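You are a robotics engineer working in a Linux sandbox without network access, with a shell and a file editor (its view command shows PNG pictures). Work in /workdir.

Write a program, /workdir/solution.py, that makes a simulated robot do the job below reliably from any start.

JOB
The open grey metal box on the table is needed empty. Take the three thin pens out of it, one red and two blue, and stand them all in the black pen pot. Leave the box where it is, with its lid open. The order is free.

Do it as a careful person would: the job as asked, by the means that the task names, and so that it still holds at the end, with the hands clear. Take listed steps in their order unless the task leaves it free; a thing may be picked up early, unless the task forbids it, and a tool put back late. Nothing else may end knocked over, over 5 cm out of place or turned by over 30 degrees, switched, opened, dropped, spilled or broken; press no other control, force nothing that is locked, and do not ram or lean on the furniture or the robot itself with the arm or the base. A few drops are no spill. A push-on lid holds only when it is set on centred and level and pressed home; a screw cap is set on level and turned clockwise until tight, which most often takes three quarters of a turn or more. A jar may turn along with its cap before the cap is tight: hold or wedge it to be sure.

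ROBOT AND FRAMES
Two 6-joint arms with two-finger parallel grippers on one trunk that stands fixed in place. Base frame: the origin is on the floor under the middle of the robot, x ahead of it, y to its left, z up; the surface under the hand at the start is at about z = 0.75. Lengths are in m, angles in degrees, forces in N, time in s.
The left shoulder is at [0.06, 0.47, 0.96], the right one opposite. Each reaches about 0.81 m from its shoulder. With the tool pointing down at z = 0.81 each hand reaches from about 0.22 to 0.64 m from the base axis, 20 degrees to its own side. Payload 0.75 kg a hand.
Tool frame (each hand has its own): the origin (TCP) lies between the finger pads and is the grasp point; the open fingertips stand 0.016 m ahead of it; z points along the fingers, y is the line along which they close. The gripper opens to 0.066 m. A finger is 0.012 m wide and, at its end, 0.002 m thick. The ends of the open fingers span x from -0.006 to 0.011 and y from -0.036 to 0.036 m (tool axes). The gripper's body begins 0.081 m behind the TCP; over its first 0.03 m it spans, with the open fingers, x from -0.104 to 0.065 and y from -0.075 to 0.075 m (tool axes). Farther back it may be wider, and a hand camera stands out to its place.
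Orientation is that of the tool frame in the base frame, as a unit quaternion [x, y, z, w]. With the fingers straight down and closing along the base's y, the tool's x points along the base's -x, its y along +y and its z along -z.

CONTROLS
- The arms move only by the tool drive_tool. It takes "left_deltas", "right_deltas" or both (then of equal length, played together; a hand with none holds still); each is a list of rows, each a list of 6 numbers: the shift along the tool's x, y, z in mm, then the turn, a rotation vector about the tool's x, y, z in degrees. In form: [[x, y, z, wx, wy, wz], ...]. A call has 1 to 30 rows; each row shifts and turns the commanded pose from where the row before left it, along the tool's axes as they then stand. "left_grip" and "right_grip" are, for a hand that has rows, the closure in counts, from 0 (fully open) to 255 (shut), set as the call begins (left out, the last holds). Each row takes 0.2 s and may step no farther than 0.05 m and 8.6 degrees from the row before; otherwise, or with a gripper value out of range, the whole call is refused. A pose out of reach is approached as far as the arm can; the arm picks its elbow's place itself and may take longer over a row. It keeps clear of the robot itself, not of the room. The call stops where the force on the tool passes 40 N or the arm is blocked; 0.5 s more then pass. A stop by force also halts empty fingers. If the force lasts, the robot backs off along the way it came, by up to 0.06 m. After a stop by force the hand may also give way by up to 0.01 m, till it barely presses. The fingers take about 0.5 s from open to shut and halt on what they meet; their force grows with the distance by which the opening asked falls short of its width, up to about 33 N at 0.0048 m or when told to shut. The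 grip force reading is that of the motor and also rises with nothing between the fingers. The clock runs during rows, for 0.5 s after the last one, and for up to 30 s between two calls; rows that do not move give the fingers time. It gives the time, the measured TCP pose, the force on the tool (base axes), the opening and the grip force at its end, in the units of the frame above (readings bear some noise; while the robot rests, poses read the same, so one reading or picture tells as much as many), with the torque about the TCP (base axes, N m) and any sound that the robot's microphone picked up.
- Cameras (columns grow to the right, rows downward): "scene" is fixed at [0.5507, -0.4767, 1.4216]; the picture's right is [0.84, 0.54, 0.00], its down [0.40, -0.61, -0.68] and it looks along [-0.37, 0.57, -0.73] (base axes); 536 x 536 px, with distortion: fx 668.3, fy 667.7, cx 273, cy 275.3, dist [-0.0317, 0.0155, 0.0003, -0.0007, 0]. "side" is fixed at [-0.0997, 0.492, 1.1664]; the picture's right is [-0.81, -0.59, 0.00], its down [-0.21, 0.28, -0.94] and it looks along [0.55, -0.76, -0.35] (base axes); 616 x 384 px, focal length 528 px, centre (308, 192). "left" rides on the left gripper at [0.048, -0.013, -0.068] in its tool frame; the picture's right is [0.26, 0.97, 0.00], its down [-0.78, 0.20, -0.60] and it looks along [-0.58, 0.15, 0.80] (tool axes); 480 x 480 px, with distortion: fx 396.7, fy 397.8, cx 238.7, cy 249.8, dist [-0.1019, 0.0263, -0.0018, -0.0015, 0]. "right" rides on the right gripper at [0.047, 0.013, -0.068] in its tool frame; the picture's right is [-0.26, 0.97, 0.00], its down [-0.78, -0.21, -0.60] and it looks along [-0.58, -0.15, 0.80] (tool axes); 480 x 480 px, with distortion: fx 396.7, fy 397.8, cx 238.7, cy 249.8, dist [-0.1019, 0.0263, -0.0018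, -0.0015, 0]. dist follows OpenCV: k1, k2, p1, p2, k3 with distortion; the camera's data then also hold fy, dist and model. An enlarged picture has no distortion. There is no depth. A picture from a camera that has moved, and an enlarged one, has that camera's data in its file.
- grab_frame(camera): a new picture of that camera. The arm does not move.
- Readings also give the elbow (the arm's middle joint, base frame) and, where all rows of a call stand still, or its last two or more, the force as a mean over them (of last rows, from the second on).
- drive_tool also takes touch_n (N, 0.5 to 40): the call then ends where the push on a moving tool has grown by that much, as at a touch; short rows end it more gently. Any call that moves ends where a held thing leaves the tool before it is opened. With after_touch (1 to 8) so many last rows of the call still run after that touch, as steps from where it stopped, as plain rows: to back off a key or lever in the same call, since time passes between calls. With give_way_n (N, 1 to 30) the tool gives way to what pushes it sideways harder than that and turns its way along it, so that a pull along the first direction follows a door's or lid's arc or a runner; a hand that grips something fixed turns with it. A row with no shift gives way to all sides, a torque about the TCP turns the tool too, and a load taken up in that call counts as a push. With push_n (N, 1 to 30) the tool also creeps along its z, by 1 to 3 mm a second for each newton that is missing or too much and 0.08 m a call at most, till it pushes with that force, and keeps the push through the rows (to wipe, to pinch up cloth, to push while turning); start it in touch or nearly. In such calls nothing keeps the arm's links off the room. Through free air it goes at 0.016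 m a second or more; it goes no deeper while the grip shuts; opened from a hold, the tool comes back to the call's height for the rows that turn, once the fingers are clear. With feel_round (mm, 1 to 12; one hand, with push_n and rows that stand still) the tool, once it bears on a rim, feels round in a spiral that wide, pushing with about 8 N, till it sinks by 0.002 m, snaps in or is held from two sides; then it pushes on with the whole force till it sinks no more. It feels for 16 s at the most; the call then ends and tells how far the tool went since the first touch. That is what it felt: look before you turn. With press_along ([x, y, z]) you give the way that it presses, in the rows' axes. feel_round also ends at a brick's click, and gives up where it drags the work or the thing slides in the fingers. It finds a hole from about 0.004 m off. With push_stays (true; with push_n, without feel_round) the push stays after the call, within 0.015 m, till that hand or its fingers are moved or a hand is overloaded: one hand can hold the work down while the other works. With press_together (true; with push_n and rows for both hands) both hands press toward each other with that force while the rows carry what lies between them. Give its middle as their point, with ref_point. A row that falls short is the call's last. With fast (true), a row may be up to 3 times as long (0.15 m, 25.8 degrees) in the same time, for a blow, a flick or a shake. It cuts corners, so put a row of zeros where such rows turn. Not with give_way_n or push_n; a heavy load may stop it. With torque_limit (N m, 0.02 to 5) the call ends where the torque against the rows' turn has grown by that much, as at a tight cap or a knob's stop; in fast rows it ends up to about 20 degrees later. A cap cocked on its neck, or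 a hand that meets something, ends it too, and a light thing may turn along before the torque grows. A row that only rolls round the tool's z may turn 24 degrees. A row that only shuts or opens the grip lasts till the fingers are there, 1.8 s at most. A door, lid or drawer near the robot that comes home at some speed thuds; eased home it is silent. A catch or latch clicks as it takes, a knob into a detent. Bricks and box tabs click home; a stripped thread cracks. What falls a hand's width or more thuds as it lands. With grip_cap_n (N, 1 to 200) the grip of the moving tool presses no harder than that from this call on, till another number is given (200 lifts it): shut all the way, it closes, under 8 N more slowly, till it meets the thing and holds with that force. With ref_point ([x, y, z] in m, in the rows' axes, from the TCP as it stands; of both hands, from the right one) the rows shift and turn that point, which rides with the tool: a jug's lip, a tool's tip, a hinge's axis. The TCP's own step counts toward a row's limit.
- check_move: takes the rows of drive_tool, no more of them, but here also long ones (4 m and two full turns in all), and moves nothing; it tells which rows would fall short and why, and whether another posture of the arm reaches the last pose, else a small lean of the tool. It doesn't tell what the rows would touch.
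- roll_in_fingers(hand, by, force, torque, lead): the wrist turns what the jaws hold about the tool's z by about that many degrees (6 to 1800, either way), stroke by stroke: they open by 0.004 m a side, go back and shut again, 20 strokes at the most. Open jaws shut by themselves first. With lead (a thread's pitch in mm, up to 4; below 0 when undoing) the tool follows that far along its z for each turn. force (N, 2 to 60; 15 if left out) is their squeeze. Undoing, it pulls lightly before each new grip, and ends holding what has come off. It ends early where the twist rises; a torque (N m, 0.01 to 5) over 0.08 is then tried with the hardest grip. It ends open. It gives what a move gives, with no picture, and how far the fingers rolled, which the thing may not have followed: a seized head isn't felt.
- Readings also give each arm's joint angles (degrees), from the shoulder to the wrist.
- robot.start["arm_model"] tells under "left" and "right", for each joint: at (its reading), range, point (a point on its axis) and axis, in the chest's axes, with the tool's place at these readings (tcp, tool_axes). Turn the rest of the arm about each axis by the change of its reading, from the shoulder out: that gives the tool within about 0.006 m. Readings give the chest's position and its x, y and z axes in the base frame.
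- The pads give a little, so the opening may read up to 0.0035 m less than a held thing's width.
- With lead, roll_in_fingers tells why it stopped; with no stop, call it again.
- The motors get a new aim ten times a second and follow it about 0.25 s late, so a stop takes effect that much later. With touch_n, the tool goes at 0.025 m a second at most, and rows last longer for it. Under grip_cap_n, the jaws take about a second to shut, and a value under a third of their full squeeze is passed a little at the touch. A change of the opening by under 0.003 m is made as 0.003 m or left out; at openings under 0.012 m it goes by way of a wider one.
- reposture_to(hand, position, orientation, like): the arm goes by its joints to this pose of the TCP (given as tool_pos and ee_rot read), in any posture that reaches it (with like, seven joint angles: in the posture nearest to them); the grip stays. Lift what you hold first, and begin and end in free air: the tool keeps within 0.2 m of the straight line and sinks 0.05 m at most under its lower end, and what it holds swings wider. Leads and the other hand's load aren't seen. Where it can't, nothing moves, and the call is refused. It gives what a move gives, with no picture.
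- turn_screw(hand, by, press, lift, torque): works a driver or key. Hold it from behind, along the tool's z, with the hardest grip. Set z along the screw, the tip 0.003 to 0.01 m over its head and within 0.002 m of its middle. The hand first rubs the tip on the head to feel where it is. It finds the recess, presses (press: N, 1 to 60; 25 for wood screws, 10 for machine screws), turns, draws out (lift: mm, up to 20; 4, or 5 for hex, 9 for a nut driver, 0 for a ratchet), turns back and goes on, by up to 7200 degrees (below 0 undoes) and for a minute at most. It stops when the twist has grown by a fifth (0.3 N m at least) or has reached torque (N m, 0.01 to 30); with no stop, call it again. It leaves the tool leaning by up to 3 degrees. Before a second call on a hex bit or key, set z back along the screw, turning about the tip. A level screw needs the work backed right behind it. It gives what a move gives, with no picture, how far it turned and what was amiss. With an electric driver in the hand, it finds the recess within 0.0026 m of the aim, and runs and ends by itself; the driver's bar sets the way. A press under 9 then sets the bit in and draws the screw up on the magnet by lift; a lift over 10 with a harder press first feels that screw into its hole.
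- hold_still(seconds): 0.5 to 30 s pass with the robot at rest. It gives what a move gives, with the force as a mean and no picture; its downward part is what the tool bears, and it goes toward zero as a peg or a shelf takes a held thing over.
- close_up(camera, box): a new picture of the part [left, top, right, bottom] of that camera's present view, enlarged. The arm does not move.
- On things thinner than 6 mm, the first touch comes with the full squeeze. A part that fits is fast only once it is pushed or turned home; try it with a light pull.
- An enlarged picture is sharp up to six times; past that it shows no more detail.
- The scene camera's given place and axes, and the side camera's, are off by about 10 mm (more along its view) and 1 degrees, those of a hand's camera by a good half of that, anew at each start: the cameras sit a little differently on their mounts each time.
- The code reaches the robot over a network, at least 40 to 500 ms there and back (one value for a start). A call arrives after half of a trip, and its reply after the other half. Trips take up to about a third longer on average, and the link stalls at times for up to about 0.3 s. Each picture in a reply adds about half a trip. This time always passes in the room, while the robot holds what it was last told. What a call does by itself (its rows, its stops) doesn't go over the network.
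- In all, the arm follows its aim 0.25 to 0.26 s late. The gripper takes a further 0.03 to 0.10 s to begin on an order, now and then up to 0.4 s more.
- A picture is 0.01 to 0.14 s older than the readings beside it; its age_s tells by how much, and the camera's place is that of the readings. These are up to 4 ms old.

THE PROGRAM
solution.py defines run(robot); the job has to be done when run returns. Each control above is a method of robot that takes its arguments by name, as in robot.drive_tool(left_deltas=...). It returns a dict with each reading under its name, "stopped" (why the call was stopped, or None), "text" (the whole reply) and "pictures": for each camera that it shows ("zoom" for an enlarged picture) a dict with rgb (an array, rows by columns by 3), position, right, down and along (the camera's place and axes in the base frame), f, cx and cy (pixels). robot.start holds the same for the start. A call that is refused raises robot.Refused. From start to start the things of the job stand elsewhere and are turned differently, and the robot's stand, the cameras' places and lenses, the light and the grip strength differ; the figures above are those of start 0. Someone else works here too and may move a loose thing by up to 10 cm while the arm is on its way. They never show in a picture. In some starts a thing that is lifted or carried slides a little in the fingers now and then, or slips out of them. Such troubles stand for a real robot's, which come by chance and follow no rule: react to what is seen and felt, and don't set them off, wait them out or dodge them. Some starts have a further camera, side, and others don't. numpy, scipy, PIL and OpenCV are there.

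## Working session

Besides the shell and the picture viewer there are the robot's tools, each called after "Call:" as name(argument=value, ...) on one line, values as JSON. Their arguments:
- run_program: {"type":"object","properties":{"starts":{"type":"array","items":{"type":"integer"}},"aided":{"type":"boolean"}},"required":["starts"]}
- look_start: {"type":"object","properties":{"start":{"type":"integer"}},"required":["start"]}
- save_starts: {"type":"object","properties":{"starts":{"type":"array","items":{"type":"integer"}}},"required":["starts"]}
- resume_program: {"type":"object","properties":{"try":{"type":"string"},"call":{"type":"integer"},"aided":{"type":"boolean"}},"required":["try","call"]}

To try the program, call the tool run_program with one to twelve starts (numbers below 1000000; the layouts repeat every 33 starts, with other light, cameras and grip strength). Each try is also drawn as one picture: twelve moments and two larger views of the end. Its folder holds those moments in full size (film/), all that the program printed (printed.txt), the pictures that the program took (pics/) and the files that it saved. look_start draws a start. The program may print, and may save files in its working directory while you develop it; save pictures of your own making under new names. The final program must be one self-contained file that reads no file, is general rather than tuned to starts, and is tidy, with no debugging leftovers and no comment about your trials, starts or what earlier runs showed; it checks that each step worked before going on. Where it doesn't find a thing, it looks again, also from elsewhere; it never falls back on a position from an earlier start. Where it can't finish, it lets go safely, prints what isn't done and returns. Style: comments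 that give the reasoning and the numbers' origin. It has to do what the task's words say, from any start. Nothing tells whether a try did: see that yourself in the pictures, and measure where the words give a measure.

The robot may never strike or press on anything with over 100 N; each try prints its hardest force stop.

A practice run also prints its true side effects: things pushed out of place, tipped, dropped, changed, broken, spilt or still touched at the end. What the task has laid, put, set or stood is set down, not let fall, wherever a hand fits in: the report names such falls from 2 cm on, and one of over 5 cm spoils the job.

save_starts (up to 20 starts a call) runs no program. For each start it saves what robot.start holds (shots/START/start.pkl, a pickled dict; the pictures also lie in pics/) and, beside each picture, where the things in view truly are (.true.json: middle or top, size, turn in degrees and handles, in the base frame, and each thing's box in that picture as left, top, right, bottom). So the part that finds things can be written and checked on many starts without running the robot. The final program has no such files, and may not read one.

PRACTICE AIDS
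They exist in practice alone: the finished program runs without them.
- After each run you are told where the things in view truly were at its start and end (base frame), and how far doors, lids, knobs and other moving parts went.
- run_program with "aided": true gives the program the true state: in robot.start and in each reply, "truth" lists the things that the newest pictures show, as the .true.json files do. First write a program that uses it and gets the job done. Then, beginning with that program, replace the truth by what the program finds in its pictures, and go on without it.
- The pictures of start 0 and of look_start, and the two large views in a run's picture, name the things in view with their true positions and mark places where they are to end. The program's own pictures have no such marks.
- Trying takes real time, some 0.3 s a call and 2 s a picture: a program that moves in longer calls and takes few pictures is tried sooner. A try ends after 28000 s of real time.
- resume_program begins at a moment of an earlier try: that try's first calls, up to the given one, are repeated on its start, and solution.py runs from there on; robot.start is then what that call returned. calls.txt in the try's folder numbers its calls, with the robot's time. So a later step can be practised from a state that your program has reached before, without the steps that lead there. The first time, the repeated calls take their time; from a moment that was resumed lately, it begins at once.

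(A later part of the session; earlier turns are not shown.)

```bash
cd /workdir && cat dev/src/c_arm.py dev/src/d_plan.py
```

```text
# ---------------------------------------------------------------------------- moving

class Trouble(Exception):
    """A step did not work; the job goes on from a fresh look at the table."""


# Links as in arm_model, with the arm straight up. Joints: waist, shoulder, elbow, roll, pitch, roll.
UPPER_ARM, FOREARM, WRIST_TO_TCP = np.array([0.0596, 0.0, 0.3]), 0.3, 0.2
# Inside the joints' ranges, and away from a straight wrist (where the rolls whirl) and
# a straight elbow (where joint friction reads as a force of 40 N and stops the arm).
JOINT_LOW = np.array([-120, -100, 40, -170, 10, -172]) * DEG
JOINT_HIGH = np.array([120, 66, 170, 170, 123, 172]) * DEG
# How far the command has to lead each joint to overcome its friction, going down and going up.
# These are typical values; each move corrects them.
FRICTION_LEAD = np.array([[-0.3, -1.8, -0.8, -0.5, -0.5, -0.5], [0.3, 0.9, 0.8, 0.5, 0.5, 0.5]]) * DEG
FULL_GAP = 0.066


class Arm:
    """One arm, steered joint by joint through Cartesian rows. All poses here are as read."""

    def __init__(self, robot, side):
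        self.robot, self.side = robot, side
        start = robot.start
        self.shoulder = np.add(start['chest position'], start['arm_model'][side]['point'][1])
        self.leads, self.lead = FRICTION_LEAD.copy(), np.zeros(6)
        self.read(start)
        self.command = self.tool

    def read(self, reply):
        self.tool = frame(np.array(reply[self.side + '_tool_pos']),
                          Rotation.from_quat(reply[self.side + '_ee_rot']).as_matrix())
        self.joints = self.inverse(self.tool)
        self.gap = reply[self.side + '_finger_gap']

    def forward(self, joints):
        """The tool's frames and the elbow's places."""
        waist, shoulder, elbow, roll, pitch, spin = np.moveaxis(joints, -1, 0)
        upper = turn(Z, waist) @ turn(Y, shoulder)
        lower = upper @ turn(Y, elbow)
        axes = lower @ turn(Z, roll) @ turn(Y, pitch) @ turn(Z, spin)
        bend = self.shoulder + upper @ UPPER_ARM
        return frame(bend + FOREARM * lower[..., 2] + WRIST_TO_TCP * axes[..., 2], axes), bend

    def inverse(self, tools):
        """Joint angles, elbow up. Out of reach, the elbow's angle goes on falling below its range."""
        x, y, z = np.moveaxis(tools[..., :3, 3] - WRIST_TO_TCP * tools[..., :3, 2] - self.shoulder, -1, 0)
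        upper, kink = np.linalg.norm(UPPER_ARM), np.arctan2(UPPER_ARM[0], UPPER_ARM[2])
        cosine = (x * x + y * y + z * z - upper ** 2 - FOREARM ** 2) / (2 * upper * FOREARM)
        bend = np.arccos(np.clip(cosine, -1, 1)) - np.maximum(cosine - 1, 0)
        waist = np.arctan2(y, x)
        shoulder = np.arctan2(np.hypot(x, y), z) - kink \
            - np.arctan2(FOREARM * np.sin(bend), upper + FOREARM * np.cos(bend))
        wrist = turn(Y, -shoulder - bend - kink) @ turn(Z, -waist) @ tools[..., :3, :3]
        return np.stack([waist, shoulder, bend + kink, np.arctan2(wrist[..., 1, 2], wrist[..., 0, 2]),
                         np.arccos(np.clip(wrist[..., 2, 2], -1, 1)),
                         np.arctan2(wrist[..., 2, 1], -wrist[..., 2, 0])], -1)

    def follow(self, path, step=0.025, pressing=False):
        """Go through these joint angles. Returns why the robot stopped early, or None."""
        rows, last = [], self.joints
        for goal in path:
            change = goal - last
            self.lead = np.select([change < -0.1 * DEG, change > 0.1 * DEG], self.leads, self.lead)
            rows += self.rows_to(self.forward(goal + self.lead)[0], step)
            last = goal
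        stopped = self.drive(rows + [[0] * 6])  # the last row lets the soft joints come to rest
        if not stopped and not pressing:
            # A joint that was still sliding at the end shows its present friction.
            self.lead = self.inverse(self.command) - self.joints
            sliding = np.array([change < -0.25 * DEG, change > 0.25 * DEG])
            learnt = np.clip(self.lead, FRICTION_LEAD - 2 * DEG, FRICTION_LEAD + 2 * DEG)
            self.leads = np.where(sliding, learnt, self.leads)
        return stopped

    def rows_to(self, tool, step):
        """Equal rows from the commanded pose to a new one, well within a row's 8.6 deg."""
        shift = tool[:3, 3] - self.command[:3, 3]
        twist = Rotation.from_matrix(self.command[:3, :3].T @ tool[:3, :3]).as_rotvec()
        count = int(max(np.linalg.norm(shift) / step, np.linalg.norm(twist) / (8 * DEG))) + 1
        rows = []
        for index in range(count):
            axes = self.command[:3, :3] @ Rotation.from_rotvec(twist * index / count).as_matrix()
            rows.append(np.r_[shift @ axes * 1000 / count, twist / DEG / count].tolist())
        self.command = tool
        return rows

    def drive(self, rows, **options):
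        for first in range(0, len(rows), 30):
            reply = self.robot.drive_tool(**{self.side + '_deltas': rows[first:first + 30]}, **options)
            self.read(reply)
            if reply['stopped']:
                self.command, self.lead = self.tool, np.zeros(6)
                return reply['stopped']
        return None

    def set_gap(self, gap):
        # Four still rows cover the fingers' 0.5 s and their late start.
        self.drive([[0] * 6] * 4, **{self.side + '_grip': round(255 * (1 - gap / FULL_GAP))})


def joint_margin(joints):
    return np.minimum(joints - JOINT_LOW, JOINT_HIGH - joints).min(-1)


def hand_spheres(gap):
    """Centres (tool axes) and radii that cover the hand, with room for errors of aim."""
    spheres = []
    for side in (1, -1):
        front, front_edge, back, back_edge = finger_edges(gap, side)
        for length in (0.0, 0.012, 0.024, 0.036, 0.05, 0.065):
            outer = side * (gap / 2 + 0.002 + min(0.4 * length, 0.019))
            for x, _, z in (front + length * front_edge, back + length * back_edge):
                spheres.append([x, outer, z, 0.003 + 0.05 * length])
    spheres += [[0, y, -0.10, 0.04] for y in (-0.045, 0, 0.045)]  # the fingers' rail
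    spheres += [[0.052, 0, -0.085, 0.03], [0, 0, -0.15, 0.05], [0, 0, -0.2, 0.05]]  # camera, motor, wrist
    spheres += [[-0.082, 0, z, 0.042] for z in (-0.105, -0.125)]  # the housing at the hand's back
    return np.array(spheres)


def pen_spheres():
    return np.array([[x, 0, 0, PEN_RADIUS] for x in np.linspace(-PEN_HALF, PEN_HALF, 13)])


def hold_frame(tilt, place):
    """The frame of a pen in the tool's, when taken off a flat surface at this place along it.

    The tool leans by the tilt toward the pen's tip, and its lowest corner touches the surface.
    """
    axes = turn(Y, tilt - np.pi)
    along, up = axes[..., 0], axes[..., 2]
    front, _, back, _ = finger_edges(0.0, 0)
    height = np.minimum(up @ front, up @ back) + PEN_RADIUS
    return frame(up * height[..., None] + along * (along @ (front + back) / 2 - place)[..., None], axes)


# ---------------------------------------------------------------------------- planning

IMPOSSIBLE = 100.0
PICK_GAP, RELEASE_GAP, HOLD_GAP = 0.028, 0.024, 0.010
PICK_LOOKS = (0.13, 0.06)  # from nearer, the box's wall hides the pen
LIFT = 0.08  # clears the box's rim by 3 cm
HOVER = 0.035  # the tip's height over the pot's rim: pens in the pot stand out by 0.025
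CLUTTER_X = 0.55

# The tool's tilt toward the pen's tip, the place along the pen, and the tool's lean sideways.
GRASP_RANGE = np.array([[0 * DEG, -0.050, -18 * DEG], [35 * DEG, -0.005, 18 * DEG]])
# The hand's bearing from the pot, the pen's lean toward the hand and sideways, and the tip's place.
STAND_RANGE = np.array([[-1.7 * np.pi, 0 * DEG, -25 * DEG, -0.026, -0.026],
                        [1.7 * np.pi, 28 * DEG, 25 * DEG, 0.026, 0.026]])


def optimise(cost, bounds, count=2000):
    """Minimise a cost of many candidates at once by narrowing random search."""
    random = np.random.default_rng(0)
    low, high = np.array(bounds)
    candidates = random.uniform(low, high, (2 * count, len(low)))
    for scatter in (0.15, 0.1, 0.06, 0.03, 0.015):
        best = candidates[np.argsort(cost(candidates))[:20]]
        noise = random.normal(size=(count // 2, len(low))) * scatter * (high - low)
        candidates = np.r_[best, np.clip(np.resize(best, noise.shape) + noise, low, high)]
    costs = cost(candidates)
    return candidates[costs.argmin()], costs.min()


def strain(room, ample):
    """Cost of having little room: 0 if it is ample, 1 if there is none, impossible below that."""
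    return np.maximum(1 - room / ample, 0) ** 2 + IMPOSSIBLE * (room < 0)


def surface_tool(pen, hold, lean):
    """The tool's frame at a pen that lies on a surface."""
    return pen @ frame(np.zeros(3), turn(X, lean)) @ np.linalg.inv(hold)


class Planner:
    """Chooses poses that the arms reach with room to spare. All poses here are true ones."""

    def __init__(self, belief):
        self.belief = belief
        self.lying = {}  # name in the belief: colour
        self.standing = []  # colour and frame (from the pot's origin) of each pen in the pot

    def room(self, points, radii):
        """The least distance of spheres from the box, the pot, the robot's platform and clutter."""
        x, y, z = np.moveaxis(points, -1, 0)
        distances = [block_distance((x, -1, 0.19), (z, -1, 0.835))]
        if 'box' in self.belief and 'pot' in self.belief:
            box, pot = self.belief['box'], self.belief['pot']
            # The back of the table is not searched for clutter; a basket there is 0.12 m tall.
            back = np.where(y < box[1] - BOX_HALF[1], pot[0] + 0.06, box[0] + 0.1)
            distances += [box_distance(to_local(box, points)), pot_distance(points - pot[:3]),
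                          block_distance((x, np.maximum(back, CLUTTER_X), 9), (z, -1, TABLE + 0.13))]
        else:
            distances.append(z - (TABLE + 0.24))  # as tall as the lid, wherever that may be
        return (np.min(distances, 0) - radii).min(-1)

    def arm_room(self, arm, joints, spheres):
        tools, elbows = arm.forward(joints)
        points = carried(tools, spheres[:, :3])
        wrists = backed_off(tools, WRIST_TO_TCP)[..., :3, 3]
        forearm = np.stack([share * elbows + (1 - share) * wrists for share in (0.2, 0.4)], -2)
        over_table = (points[..., 2] - spheres[:, 3] - TABLE)[..., spheres[:, 2] < -0.06].min(-1)
        return np.min([self.room(points, spheres[:, 3]), self.room(forearm, 0.05), over_table], 0)

    def room_from_pens(self, spheres, frames, pens):
        room = np.ones(frames.shape[:-2])
        for pen in pens:
            points = carried(np.linalg.inv(pen) @ frames, spheres[:, :3])
            room = np.minimum(room, (pen_distance(points) - spheres[:, 3]).min(-1))
        return room

    def standing_frames(self):
        return [shifted(pen, self.belief['pot'][:3]) for _, pen in self.standing]

    def lying_frames(self, but=None):
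        return [frame_of(self.belief[name]) for name in self.lying if name != but]

    def rest_height(self, points):
        """The height of a pen's axis when it lies at these places: in the box or on the table."""
        inside = (abs(to_local(self.belief['box'], points)[..., :2]) < BOX_HALF).all(-1)
        return TABLE + PEN_RADIUS + BOX_FLOOR * inside

    def overhang(self, pens):
        """Cost of carrying a pen in front of box and pot, where there may be no table under it."""
        front = min(self.belief['box'][0] - BOX_HALF[0], self.belief['pot'][0] - POT_RADIUS)
        return np.maximum(front + 0.02 - pens[..., 0, 3], 0) / 0.1

    def course_cost(self, arm, tools, gap, ample):
        """Cost of going straight from each of these tool frames (first axis) to the next."""
        joints = arm.inverse(tools)
        whirl = abs(np.diff(joints, axis=0)).max((0, -1), initial=0)  # a roll would pass its stop
        # Some degrees are kept in hand, since the true pose differs from the reading.
        return (strain(joint_margin(joints).min(0) - 4 * DEG, 14 * DEG) + IMPOSSIBLE * (whirl > 90 * DEG)
                + strain(self.arm_room(arm, joints, hand_spheres(gap)).min(0), ample))

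    def surface_cost(self, arm, pen, hold, lean, others):
        """Cost of taking a pen from a surface, or of laying it there."""
        tool = surface_tool(pen, hold, lean)
        tools = np.array([backed_off(tool, PICK_LOOKS[0]), backed_off(tool, 0.03), tool, shifted(tool, LIFT * Z)])
        return (self.course_cost(arm, tools, PICK_GAP, 0.008)
                + np.minimum(strain(self.room_from_pens(hand_spheres(PICK_GAP), tool, others) + 0.004, 0.012), 3)
                + 0.5 * (lean / (15 * DEG)) ** 2)  # leaning lifts one finger off the surface

    def stand_pen(self, stand):
        """The frame of a pen that stands on the pot's floor."""
        bearing, toward, sideways, x, y = np.moveaxis(stand, -1, 0)
        axes = turn(Z, bearing) @ turn(X, sideways) @ turn(Y, np.pi / 2 + toward)
        tip = self.belief['pot'][:3] + np.stack([x, y, np.full_like(x, POT_FLOOR)], -1)
        return frame(tip - PEN_HALF * axes[..., 0], axes)

    def stand_tools(self, arm, hold, stand):
        """Tool frames to look at the pot, to hover over it, to look again on the way in, and at the end."""
        pen = self.stand_pen(stand)
        tool = pen @ np.linalg.inv(hold)
        tip, rim = carried(pen, PEN_HALF * X[None])[..., 0, :], self.belief['pot'][:3] + POT_RIM * Z
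        # The tip goes in halfway between the pot's middle and its own place, so as to miss the rim.
        hover = shifted(tool, (rim - tip) * [0.5, 0.5, 1] + HOVER * Z)
        # Shut fingers hide most of the picture: the pot shows above them and beside the pen's end.
        sight = tool[..., :3, :3] @ unit(np.array([-0.22, 0.12 * np.sign(arm.eye[1]), 1]))
        eye = carried(hover, arm.eye[None])[..., 0, :]
        distance = np.minimum((eye - rim)[..., 2:] / np.maximum(-sight[..., 2:], 0.1), 0.36)
        look = shifted(hover, (rim - distance * sight - eye) * [1, 1, 0])
        return np.array([look, hover, 0.3 * hover + 0.7 * tool, tool])

    def stand_cost(self, arm, hold, stand):
        tools, others = self.stand_tools(arm, hold, stand), self.standing_frames()
        way_in = np.array([share * tools[1] + (1 - share) * tools[3] for share in (0.6, 0.4, 0.2, 0)]) @ hold
        pen, hand = pen_spheres(), hand_spheres(RELEASE_GAP)
        # Other pens are light and give way, so they may be brushed; the pot must not be.
        return (self.course_cost(arm, np.r_[tools, [backed_off(tools[3], 0.06)]], RELEASE_GAP, 0.014)
                + strain(self.room(carried(way_in, pen[:, :3]), PEN_RADIUS).min(0) - 0.003, 0.010)
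                + np.minimum(strain(self.room_from_pens(hand, tools[3], others) + 0.012, 0.020), 3)
                + np.minimum(strain(self.room_from_pens(pen, way_in, others).min(0) + 0.011, 0.018), 3)
                + self.overhang(tools[0] @ hold))

    def laid_pen(self, lay):
        place = np.stack([lay[..., 0], lay[..., 1], np.zeros_like(lay[..., 0])], -1)
        return frame(place + Z * self.rest_height(place)[..., None], turn(Z, lay[..., 2]))

    def lay_range(self):
        """Place and heading of a pen laid down for the other hand, the lean, and that hand's grasp.

        Within the rectangle round box and pot there is sure to be table.
        """
        box, pot = self.belief['box'][:2], self.belief['pot'][:2]
        low, high = np.minimum(box - BOX_HALF, pot - POT_RADIUS), np.maximum(box + BOX_HALF, pot + POT_RADIUS)
        return np.c_[[[*low + 0.03, -np.pi / 2, -18 * DEG], [*high - 0.03, np.pi / 2, 18 * DEG]], GRASP_RANGE]

    def lay_cost(self, arm, taker, hold, lay, others):
        pen, spheres = self.laid_pen(lay), pen_spheres()
        return (self.surface_cost(arm, pen, hold, lay[:, 3], others)
                + self.surface_cost(taker, pen, hold_frame(lay[:, 4], lay[:, 5]), lay[:, 6], others)
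                + strain(self.room(carried(pen, spheres[:, :3]), PEN_RADIUS) - 0.01, 0.02)
                + strain(self.room_from_pens(spheres, pen, others) - 0.02, 0.02))

    def plan_pick(self, arm, name, taker=None):
        """The best grasp for standing the pen in the pot or, given a taker, for laying it in its reach."""
        pen, others = frame_of(self.belief[name]), self.lying_frames(name)

        def cost(each):
            hold, rest = hold_frame(each[:, 0], each[:, 1]), each[:, 3:]
            then = self.lay_cost(arm, taker, hold, rest, others) if taker else self.stand_cost(arm, hold, rest)
            return self.surface_cost(arm, pen, hold, each[:, 2], others) + then

        best, least = optimise(cost, np.c_[GRASP_RANGE, self.lay_range() if taker else STAND_RANGE])
        return best[:3], least

    def plan_stand(self, arm, hold, near=None):
        """The best way to stand a held pen in the pot; near an earlier one, if that is given."""
        bounds = STAND_RANGE.copy()
        if near is not None:
            bounds[:, :3] = near[:3] + np.outer([-1, 1], [12 * DEG, 6 * DEG, 6 * DEG])
        return optimise(lambda each: self.stand_cost(arm, hold, each), bounds)

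    def plan_view(self, arm, target):
        """A tool frame from which the hand's camera looks down on a point, between the open fingers."""
        def tool(each):
            yaw, lean, tilt, distance = np.moveaxis(each, -1, 0)
            axes = turn(Z, yaw) @ turn(X, lean) @ turn(Y, np.pi - tilt)
            sight = axes @ unit(np.array([-0.45, 0, 1]))
            return frame(target - distance[..., None] * sight - axes @ arm.eye, axes), sight

        def cost(each):
            tools, sight = tool(each)
            return (self.course_cost(arm, tools[None], FULL_GAP, 0.05) + 3 * (1 + sight[:, 2]) + 3 * each[:, 3]
                    + 0.1 * np.linalg.norm(arm.inverse(tools) - arm.joints, axis=-1))

        best, least = optimise(cost, [[-2, -0.5, -0.5, 0.3], [2, 0.5, 0.5, 0.5]], 500)
        return tool(best)[0], least

    def plan_park(self, arm, eye):
        """A high tool frame on the arm's own side, where it least blocks a fixed camera's view."""
        targets = np.array(list(itertools.product((0.3, 0.45, 0.6), np.linspace(-0.35, 0.35, 8), [TABLE])))
        sights = unit(targets - eye)

        def cost(places):
            tools = frame(places, turn(Y, np.pi))
            joints = arm.inverse(tools)
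            chain = [places, backed_off(tools, WRIST_TO_TCP)[:, :3, 3], arm.forward(joints)[1], arm.shoulder + 0 * places]
            points = np.concatenate([np.linspace(a, b, 4) for a, b in zip(chain, chain[1:])]) - eye
            misses = np.linalg.norm(np.cross(points[:, :, None], sights), axis=-1).min(0)
            return (strain(joint_margin(joints), 10 * DEG) + np.maximum(1 - misses / 0.12, 0).mean(-1)
                    + np.maximum(1 - np.linalg.norm(points, axis=-1).min(0) / 0.2, 0) + 0.1 * abs(places[:, 0] - 0.3))

        side = np.sign(arm.shoulder[1])
        bounds = np.sort([[0.2, side * 0.40, 1.04], [0.38, side * 0.50, 1.10]], 0)
        return frame(optimise(cost, bounds, 200)[0], turn(Y, np.pi))

    def plan_route(self, arm, goal, hold):
        """Joint angles from here to a goal, by way of two raised poses, wide of everything."""
        ends, spheres = np.array([arm.joints, goal]), hand_spheres(arm.gap)
        if hold is not None:
            spheres = np.r_[spheres, np.c_[carried(hold, pen_spheres()[::3, :3]), [0.01] * 5]]
        # The ends are given, so only less room than there is at the ends counts against a route.
        least_room = min(self.arm_room(arm, ends, spheres).min() - 0.004, 0.012)

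        def corners(each):
            ways = [arm.inverse(shifted(arm.forward(end)[0], each[..., 3 * i:3 * i + 3])) for i, end in enumerate(ends)]
            return np.array([ends[0] + 0 * ways[0], *ways, ends[1] + 0 * ways[0]])

        def cost(each):
            stops = corners(each)
            path = np.concatenate([np.linspace(a, b, n) for a, b, n in zip(stops, stops[1:], (4, 16, 4))])
            tools = arm.forward(path)[0]
            room = np.minimum(self.arm_room(arm, path, spheres), tools[..., 2, 3] - TABLE - 0.05)
            if self.standing:
                room = np.minimum(room, self.room_from_pens(spheres, tools, self.standing_frames()))
            total = (10 * strain(room - least_room, 0.03).mean(0) + IMPOSSIBLE * (room.min(0) < least_room)
                     + IMPOSSIBLE * (joint_margin(stops[1:3]).min(0) < joint_margin(ends).min().clip(max=0))
                     + np.linalg.norm(np.diff(stops, axis=0), axis=-1).sum(0)
                     + 3 * np.linalg.norm(np.diff(tools[..., :3, 3], axis=0), axis=-1).sum(0))
            return total if hold is None else total + 3 * self.overhang(tools @ hold).max(0)

        best, least = optimise(cost, [[-0.1, -0.1, 0] * 2, [0.1, 0.1, 0.2] * 2], 160)
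        if least >= IMPOSSIBLE:
            raise Trouble('there is no clear way for the arm')
        stops = corners(best)
        # Steps of at most 4 deg a joint keep the tool's straight rows close to this path.
        return np.concatenate([np.linspace(a, b, int(abs(b - a).max() / (4 * DEG)) + 2)[1:]
                               for a, b in zip(stops, stops[1:])])
```

```bash
cd /workdir && cat dev/src/e_job.py dev/src/z_dev.py
```

```text
# ---------------------------------------------------------------------------- the job

def spread(x, y, z, roll, pitch, yaw):
    """Standard deviations of a pose, given in mm and deg."""
    return np.array([x / 1000, y / 1000, z / 1000, roll * DEG, pitch * DEG, yaw * DEG])


# As the robot's description gives them.
FIXED_ERROR, HAND_ERROR = spread(9, 9, 9, 1, 1, 1), spread(7, 7, 7, 3.5, 3.5, 3.5)
MOUNT_ERROR, MOVED = spread(6, 4, 7, 0.5, 0.5, 0.5), spread(55, 55, 0, 0, 0, 10)
EXACT, RESTING = spread(*[0.01] * 6), spread(1, 1, 0.5, 0.1, 0.1, 0.5)


def axes_in(picture):
    return Rotation.from_matrix(np.c_[picture['right'], picture['down'], picture['along']]).as_matrix()


def is_good(match):
    return match.share > 0.55 and match.score > 5


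class Job:
    def __init__(self, robot):
        self.robot, self.belief = robot, Belief()
        self.planner = Planner(self.belief)
        self.arms = [Arm(robot, 'left'), Arm(robot, 'right')]
        self.fixed = [name for name in ('scene', 'side') if name in robot.start['pictures']]
        for name in self.fixed:
            self.belief.start(name, 0, FIXED_ERROR)
        for arm in self.arms:
            self.belief.start(arm.side, 0, HAND_ERROR)

    # ---- pictures

    def grab(self, camera):
        return self.robot.grab_frame(camera=camera)['pictures'][camera]

    def calibrate(self, arm):
        """Find where the hand's camera truly sits, from the outline of the fingers."""
        belief = Belief()
        belief.start('mount', 0, MOUNT_ERROR)
        belief.start('fingers', 0, EXACT)
        found = 0
        for gap in (0.03, 0.015, 0.045, 0.022):
            arm.set_gap(gap)
            picture = self.grab(arm.side)
            mount = np.linalg.inv(arm.tool) @ frame(picture['position'], axes_in(picture))
            view = View(picture, 'mount', mount[:3, 3], mount[:3, :3], mount[:3, 3])
            match = Matcher(view, lambda eye, _: finger_outline(eye, arm.gap),
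                            *belief.pair('mount', 'fingers')[1:]).best(8000)
            if match.share > 0.8:
                belief.absorb('mount', 'fingers', match)
                found += 1
            if found == 2:
                break
        arm.eye, arm.eye_axes = view.true_pose(belief['mount'])

    def fixed_view(self, camera):
        picture = self.grab(camera)
        eye = np.array(picture['position'], float)
        return View(picture, camera, eye, axes_in(picture), eye)

    def hand_view(self, arm, hold=None):
        """A picture of the hand's camera, without what the fingers and a held pen cover."""
        camera = arm.tool @ frame(arm.eye, arm.eye_axes)
        view = View(self.grab(arm.side), arm.side, camera[:3, 3], camera[:3, :3], arm.tool[:3, 3])
        parts = []
        for side in (1, -1):
            front, front_edge, back, back_edge = finger_edges(arm.gap, side)
            parts.append([front, back, front + 0.07 * front_edge, back + 0.075 * back_edge,
                          front + 0.07 * front_edge * [1, 0.2, 1]])
        if hold is not None:
            ends = carried(hold, np.array([-PEN_HALF * X, PEN_HALF * X]))
            parts.append([end + side * 0.007 * Y for end in ends for side in (1, -1)])
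        for part in parts:
            view.cover(view.pixels(np.zeros(12), carried(arm.tool, np.array(part))))
        return view

    # ---- finding things

    def shape(self, outline_of):
        """An outline without the parts that the box hides."""
        def shape(eye, pose):
            outline = outline_of(eye)
            if 'box' not in self.belief:
                return outline
            points, eye = (to_local(self.belief['box'], to_world(pose, each)) for each in (outline.points, eye))
            return outline.without(behind_box(points, eye))
        return shape

    def shape_of(self, name):
        if name == 'box':
            return lambda eye, _: box_outline(eye)
        return self.shape(pot_outline if name == 'pot' else lambda eye: pen_outline(eye, self.planner.lying[name]))

    def track(self, view, name):
        """Whether a thing shows where it is believed to be; if so, the belief is sharpened."""
        match = Matcher(view, self.shape_of(name), *self.belief.pair(view.camera, name)[1:]).best(2500)
        if is_good(match):
            self.belief.absorb(view.camera, name, match)
        return is_good(match)

    def seek(self, view, shape, guess, sigma, samples):
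        """Look for a thing afresh, round a guess of its pose."""
        trial = Belief()
        trial.slots, trial.mean, trial.cov = dict(self.belief.slots), self.belief.mean.copy(), self.belief.cov.copy()
        trial.start('new', guess, sigma)
        return Matcher(view, shape, *trial.pair(view.camera, 'new')[1:]).best(samples), guess, sigma

    def adopt(self, view, name, match, guess, sigma):
        self.belief.start(name, guess, sigma)
        self.belief.absorb(view.camera, name, match)

    def find(self, view, name):
        """Find box or pot: where it was, else where it may have been moved to, else anywhere."""
        if name in self.belief:
            if self.track(view, name):
                return True
            guesses = [self.belief[name]]
        else:
            guesses = [np.array([x, y, TABLE, 0, 0, 0]) for x in (0.35, 0.5) for y in np.arange(-0.3, 0.31, 0.15)]
            guesses = [guess for guess in guesses
                       if lookup(view.open, view.pixels(np.r_[self.belief[view.camera], guess], np.zeros((1, 3))))[0]]
        tries = [self.seek(view, self.shape_of(name), guess, MOVED + RESTING, 6000) for guess in guesses]
        best = max(tries, key=lambda each: each[0].score, default=None)
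        if best is None or not is_good(best[0]) or best[0].score < {'box': 15, 'pot': 10}[name]:
            return False
        self.adopt(view, name, *best)
        return True

    def pen_guesses(self, view):
        """Colours, poses and uncertainties of pens that would explain the red and blue streaks in view."""
        grid = np.stack(np.meshgrid(np.arange(0.15, 0.8, 0.001), np.arange(-0.6, 0.6, 0.001), [TABLE + 0.008]), -1)[:, :, 0]
        pixels = view.pixels(np.r_[self.belief[view.camera], np.zeros(6)], grid)
        for colour in PENS:
            # Barrels read 0.25 and more, table and box 0.14 at most. Closing bridges the steel ring.
            mask = lookup((cv2.GaussianBlur(view.channels[colour], (0, 0), 0.7) > 0.2) * view.open, pixels)
            count, labels, stats, _ = cv2.connectedComponentsWithStats(
                cv2.morphologyEx(mask, cv2.MORPH_CLOSE, np.ones((7, 7))))
            for label in np.flatnonzero((stats[:, 4] > 120) & (stats[:, 4] < 2500)):
                points = grid[labels == label]
                middle = points.mean(0)
                along = np.linalg.svd(points - middle, full_matrices=False)[2][0]
                length, width = np.ptp(points @ along), np.ptp(points @ np.cross(Z, along))
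                if length < 1.5 * width or length > 0.12:
                    continue
                doubt = 3 + 500 * abs(BARREL_END - BARREL_START - length)  # a part may be hidden
                middle[2] = self.planner.rest_height(middle)
                yield colour, spread(doubt, doubt, 0.7, 0.1, 0.5, 6), [
                    np.r_[middle - way * (BARREL_START + BARREL_END) / 2, 0, 0, np.arctan2(way[1], way[0])]
                    for way in (along, -along)]

    def find_pens(self, view):
        """Add the lying pens in view that are not yet known."""
        lying = self.planner.lying
        for name in lying:
            self.track(view, name)
        for colour, sigma, guesses in self.pen_guesses(view):
            shape = self.shape(lambda eye: pen_outline(eye, colour))
            best = max((self.seek(view, shape, guess, sigma + FIXED_ERROR * [1, 1, 0, 0, 0, 0], 2500) for guess in guesses),
                       key=lambda each: each[0].score)
            place = best[0].mean[6:9]
            known = any(lying[name] == colour and np.linalg.norm(self.belief[name][:3] - place) < 0.03 for name in lying)
            if is_good(best[0]) and not known and np.linalg.norm(place - self.belief['pot'][:3]) > POT_RADIUS:
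                name = next(f'pen {n}' for n in itertools.count() if f'pen {n}' not in lying)
                lying[name] = colour
                self.adopt(view, name, *best)

    def views(self):
        """Views of the table: the fixed cameras' first, then the hands' from place after place."""
        for camera in self.fixed:
            yield self.fixed_view(camera)
        targets = [self.belief[name][:3] for name in ('box', 'pot') if name in self.belief]
        targets += [np.array([x, y, TABLE]) for y in (0.0, 0.2, -0.2, 0.4, -0.4) for x in (0.35, 0.55)]
        for target in targets:
            plans = [(*self.planner.plan_view(arm, target), arm) for arm in self.arms]
            tool, cost, arm = min(plans, key=lambda plan: plan[1])
            if cost < IMPOSSIBLE:
                self.park(self.other(arm))
                arm.set_gap(FULL_GAP)
                self.travel(arm, tool)
                yield self.hand_view(arm)

    def survey(self):
        """Find the box, the pot and at least one of the pens still to be done."""
        for arm in self.arms:
            self.park(arm)
        self.planner.lying.clear()
        unseen = ['box', 'pot']
        for view in self.views():
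            unseen = [name for name in ('box', 'pot') if not self.find(view, name) and name in unseen]
            if not unseen:
                self.find_pens(view)
                if self.planner.lying:
                    return

    # ---- moving

    def other(self, arm):
        return self.arms[arm is self.arms[0]]

    def true_tool(self, arm):
        error = self.belief[arm.side]
        return frame(arm.tool[:3, 3] + error[:3], axes_of(error) @ arm.tool[:3, :3])

    def move(self, arm, path, **options):
        before = arm.joints
        stopped = arm.follow(path, **options)
        # The hand's error changes with posture: by about 3 mm and 1 deg over half a radian.
        self.belief.fade(arm.side, 0.997 * np.exp(-((arm.joints - before) ** 2).sum() / 4), HAND_ERROR)
        if stopped:
            raise Trouble(f'the {arm.side} arm was stopped: {stopped}')

    def travel(self, arm, tool, hold=None):
        """Go to a distant tool frame, where the hand's error is not known yet."""
        self.move(arm, self.planner.plan_route(arm, arm.inverse(tool), hold), step=0.045)

    def slide(self, arm, tool, pressing=False):
        """Take the true tool straight to a frame nearby."""
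        error = self.belief[arm.side]
        shift = tool[:3, 3] - error[:3] - arm.tool[:3, 3]
        twist = Rotation.from_matrix(axes_of(error).T @ tool[:3, :3] @ arm.tool[:3, :3].T).as_rotvec()
        count = int(max(np.linalg.norm(shift) / 0.015, np.linalg.norm(twist) / (3 * DEG))) + 1
        shares = np.linspace(0, 1, count + 1)[1:, None]
        path = arm.inverse(frame(arm.tool[:3, 3] + shares * shift,
                                 Rotation.from_rotvec(shares * twist).as_matrix() @ arm.tool[:3, :3]))
        if joint_margin(path).min() < -4 * DEG or abs(np.diff(np.r_[[arm.joints], path], axis=0)).max() > 40 * DEG:
            raise Trouble(f'the {arm.side} arm is at the end of its reach')
        self.move(arm, path, pressing=pressing)

    def park(self, arm):
        tool = self.planner.plan_park(arm, np.array(self.robot.start['pictures']['scene']['position']))
        if np.linalg.norm(tool[:3, 3] - arm.tool[:3, 3]) > 0.04:
            self.travel(arm, tool)

    # ---- handling pens

    def check_held(self, arm):
        # A pen is 0.010 m thick, 0.012 with its clip, and the pads give by up to 0.0035.
        if not 0.004 < arm.gap < 0.016:
            raise Trouble(f'there is no pen in the {arm.side} hand')

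    def look_at_pen(self, arm, name):
        view = self.hand_view(arm)
        in_box = self.planner.rest_height(self.belief[name][:3]) > TABLE + PEN_RADIUS
        if not self.track(view, 'box') and in_box:
            raise Trouble('the box is not where it was')
        if not self.track(view, name):
            raise Trouble('the pen is not where it was')

    def pick(self, arm, name, grasp):
        """Take a lying pen and lift it. Returns its frame in the tool's."""
        def tool():
            return surface_tool(frame_of(self.belief[name]), hold, grasp[2])

        hold = hold_frame(grasp[0], grasp[1])
        self.park(self.other(arm))
        arm.set_gap(PICK_GAP)
        self.travel(arm, backed_off(tool(), PICK_LOOKS[0]))
        self.look_at_pen(arm, name)
        self.slide(arm, backed_off(tool(), PICK_LOOKS[1]))
        self.look_at_pen(arm, name)
        self.slide(arm, backed_off(tool(), 0.018))
        # The fingertips must reach the surface; 3 mm too far presses with a few newtons.
        self.slide(arm, shifted(tool(), -0.003 * Z), pressing=True)
        arm.set_gap(0)
        del self.planner.lying[name]
        self.slide(arm, shifted(tool(), LIFT * Z))
        self.check_held(arm)
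        return hold

    def stand(self, arm, colour, hold):
        """Stand the held pen in the pot."""
        planner = self.planner
        stand, _ = planner.plan_stand(arm, hold)
        self.travel(arm, planner.stand_tools(arm, hold, stand)[0], hold)
        for _ in range(2):
            if not self.find(self.hand_view(arm, hold), 'pot'):
                raise Trouble('the pot is not in sight')
            self.slide(arm, planner.stand_tools(arm, hold, stand)[0])
        self.slide(arm, planner.stand_tools(arm, hold, stand)[1])
        self.track(self.fixed_view('scene'), 'pot')
        self.slide(arm, planner.stand_tools(arm, hold, stand)[2])
        self.track(self.hand_view(arm, hold), 'pot')
        look, _, _, tool = planner.stand_tools(arm, hold, stand)
        self.slide(arm, shifted(tool, 0.002 * Z), pressing=True)
        self.check_held(arm)
        arm.set_gap(RELEASE_GAP)
        self.slide(arm, backed_off(tool, 0.07))
        self.slide(arm, look)
        arm.set_gap(FULL_GAP)
        self.track(self.hand_view(arm), 'pot')
        planner.standing.append((colour, shifted(planner.stand_pen(stand), -self.belief['pot'][:3])))

    def lay_down(self, arm, hold):
        """Lay the held pen where the other hand can take it."""
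        planner = self.planner
        lay, _ = optimise(lambda each: planner.lay_cost(arm, self.other(arm), hold, each, planner.lying_frames()),
                          planner.lay_range())
        tool = surface_tool(planner.laid_pen(lay), hold, lay[3])
        self.travel(arm, shifted(tool, LIFT * Z), hold)
        self.slide(arm, shifted(tool, 0.015 * Z))
        self.slide(arm, shifted(tool, -0.005 * Z), pressing=True)
        arm.set_gap(PICK_GAP)
        self.slide(arm, backed_off(tool, PICK_LOOKS[0]))

    def next_pen(self):
        planner = self.planner
        for relay in (False, True):
            plans = [(*planner.plan_pick(arm, name, self.other(arm) if relay else None), arm, name)
                     for name in planner.lying for arm in self.arms]
            grasp, cost, arm, name = min(plans, key=lambda plan: plan[1])
            if cost < IMPOSSIBLE:
                break
        else:
            raise Trouble('no hand can take a pen')
        colour = planner.lying[name]
        hold = self.pick(arm, name, grasp)
        if relay:
            self.lay_down(arm, hold)
            planner.lying.clear()
        else:
            self.stand(arm, colour, hold)

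    def do(self):
        for arm in self.arms:
            self.calibrate(arm)
        for _ in range(8):
            if len(self.planner.standing) == 3:
                break
            if not self.planner.lying:
                self.survey()
            self.next_pen()


def run(robot):
    Job(robot).do()


# ======== development only
import pickle, time, traceback, os
_out = open('say.txt', 'w', buffering=1)
def say(*a): print(*a, file=_out)
np.set_printoptions(precision=1, suppress=True, linewidth=220)
_U = np.r_[[1e3] * 3, [57.3] * 3]
_log, _views, _ctx = [], [], dict(truth=None, t0=time.time(), clock=0)
class _Spy:
    def __init__(s, robot):
        s._r = robot; s.start = robot.start; s.Refused = robot.Refused; _log.append(('start', {}, robot.start))
    def __getattr__(s, name):
        def call(**kw):
            r = getattr(s._r, name)(**kw); _log.append((name, kw, r)); _ctx['clock'] = r.get('clock', 0)
            if r.get('truth'): _ctx['truth'] = r['truth']
            if r.get('stopped'): say('   STOPPED', r['stopped'])
            if r.get('sound') or 'sound' in r.get('text', '') : say('   SOUND', [l for l in r['text'].split('\n') if 'sound' in l])
            return r
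        return call
def _wrap(cls, name, after):
    f = getattr(cls, name)
    def g(s, *a, **k):
        r = f(s, *a, **k); after(s, r, *a, **k); return r
    setattr(cls, name, g)
def _enter(cls, name, text):
    f = getattr(cls, name)
    def g(s, *a, **k):
        say(f'[{len(_log) - 1} t={_ctx["clock"]:.0f}] {name}', text(s, *a, **k)); return f(s, *a, **k)
    setattr(cls, name, g)
def _canvas(v):
    if not _views or _views[-1][0] is not v:
        _flush()
        im = np.clip(v.rgb[..., ::-1] * 1.4, 0, 255).astype(np.uint8).copy(); im[v.open == 0] = im[v.open == 0] * 0.7
        _views.append((v, im, len(_log) - 1))
    return _views[-1][1]
def _flush():
    while _views:
        v, im, n = _views.pop(); cv2.putText(im, f'{n} {v.camera}', (4, 16), 0, 0.55, (0, 255, 255), 2); cv2.imwrite(f'v{n:03d}.jpg', im)
def _matched(s, m, samples):
    im = _canvas(s.view); d = np.linalg.solve(s.root, m.mean - s.mean); s.trace(d)
    if m.score > 3:
        for u in s.pixels(d):
            if np.abs(u).max() < 2000: cv2.circle(im, tuple(int(x) for x in np.round(u * 8)), 6, (0, 255, 0) if is_good(m) else (255, 0, 255), -1, cv2.LINE_AA, 3)
        say(f'   fit@{len(_log) - 1} {s.view.camera} {sorted(set(s.outline.kinds))[-1] if len(s.outline.kinds) else ""} sc {m.score:.1f} sh {m.share:.2f} chi {np.linalg.norm(d):.1f} cam', m.mean[:6] * _U, 'obj', m.mean[6:] * _U)
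    else: say(f'   fit@{len(_log) - 1} none {m.score:.1f} {m.share:.2f}')
_wrap(Matcher, 'best', _matched)
def _followed(s, r, path, **k):
    want = s.forward(path[-1])[0]
    say(f'   go@{len(_log) - 1} {s.side} n{len(path)} p', s.tool[:3, 3] * 1e3, 'err', (s.tool[:3, 3] - want[:3, 3]) * 1e3, 'dq', (s.joints - path[-1]) / DEG, 'q', np.round(s.joints / DEG).astype(int), 'lead', s.lead / DEG, 'F', _log[-1][2][s.side + '_force'], 'gap', s.gap)
_wrap(Arm, 'follow', _followed)
_wrap(Arm, 'set_gap', lambda s, r, g: say(f'   gap@{len(_log) - 1}', s.side, g, '->', s.gap))
_wrap(Planner, 'plan_stand', lambda s, r, *a, **k: say('   plan_stand', r[0] * [57.3, 57.3, 57.3, 1e3, 1e3], 'cost %.2f' % r[1]))
_wrap(Planner, 'plan_pick', lambda s, r, arm, name, taker=None: r[1] < 100 and say('   plan_pick', arm.side, name, bool(taker), r[0] * [57.3, 1e3, 57.3], 'cost %.2f' % r[1]))
def _truth(s, r, *a, **k):
    if _ctx['truth']: say('   truth', [(t['name'][-3:], t['centre'], t['yaw'], t['tilt']) for t in _ctx['truth'] if t['name'] in ('pen', 'pen pot', 'cash box') and 'centre' in t]); _ctx['truth'] = None
_wrap(Job, 'grab', _truth)
_enter(Job, 'pick', lambda s, arm, name, grasp, *a: f'{arm.side} {name} {s.planner.lying[name]} {s.belief[name] * _U} {grasp * [57.3, 1e3, 57.3]}')
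for _n in ('stand', 'lay_down', 'survey', 'recover', 'put_away'):
    if hasattr(Job, _n): _enter(Job, _n, lambda s, *a, **k: '')
_init = Trouble.__init__
def _trouble(s, *a): say(f'[{len(_log) - 1}] TROUBLE', *a); _ctx.setdefault('troubles', []).append(f'{len(_log) - 1}:{a[0][:60]}'); _init(s, *a)
Trouble.__init__ = _trouble
_run = run
def run(robot):
    try: _run(_Spy(robot))
    except Exception:
        say(traceback.format_exc()); print(traceback.format_exc()[-300:])
    finally:
        _flush(); pickle.dump(_log, open('log.pkl', 'wb'))
        print(f'calls {len(_log) - 1} clock {_ctx["clock"]:.0f} real {time.time() - _ctx["t0"]:.0f}', _ctx.get('troubles', ''))
```

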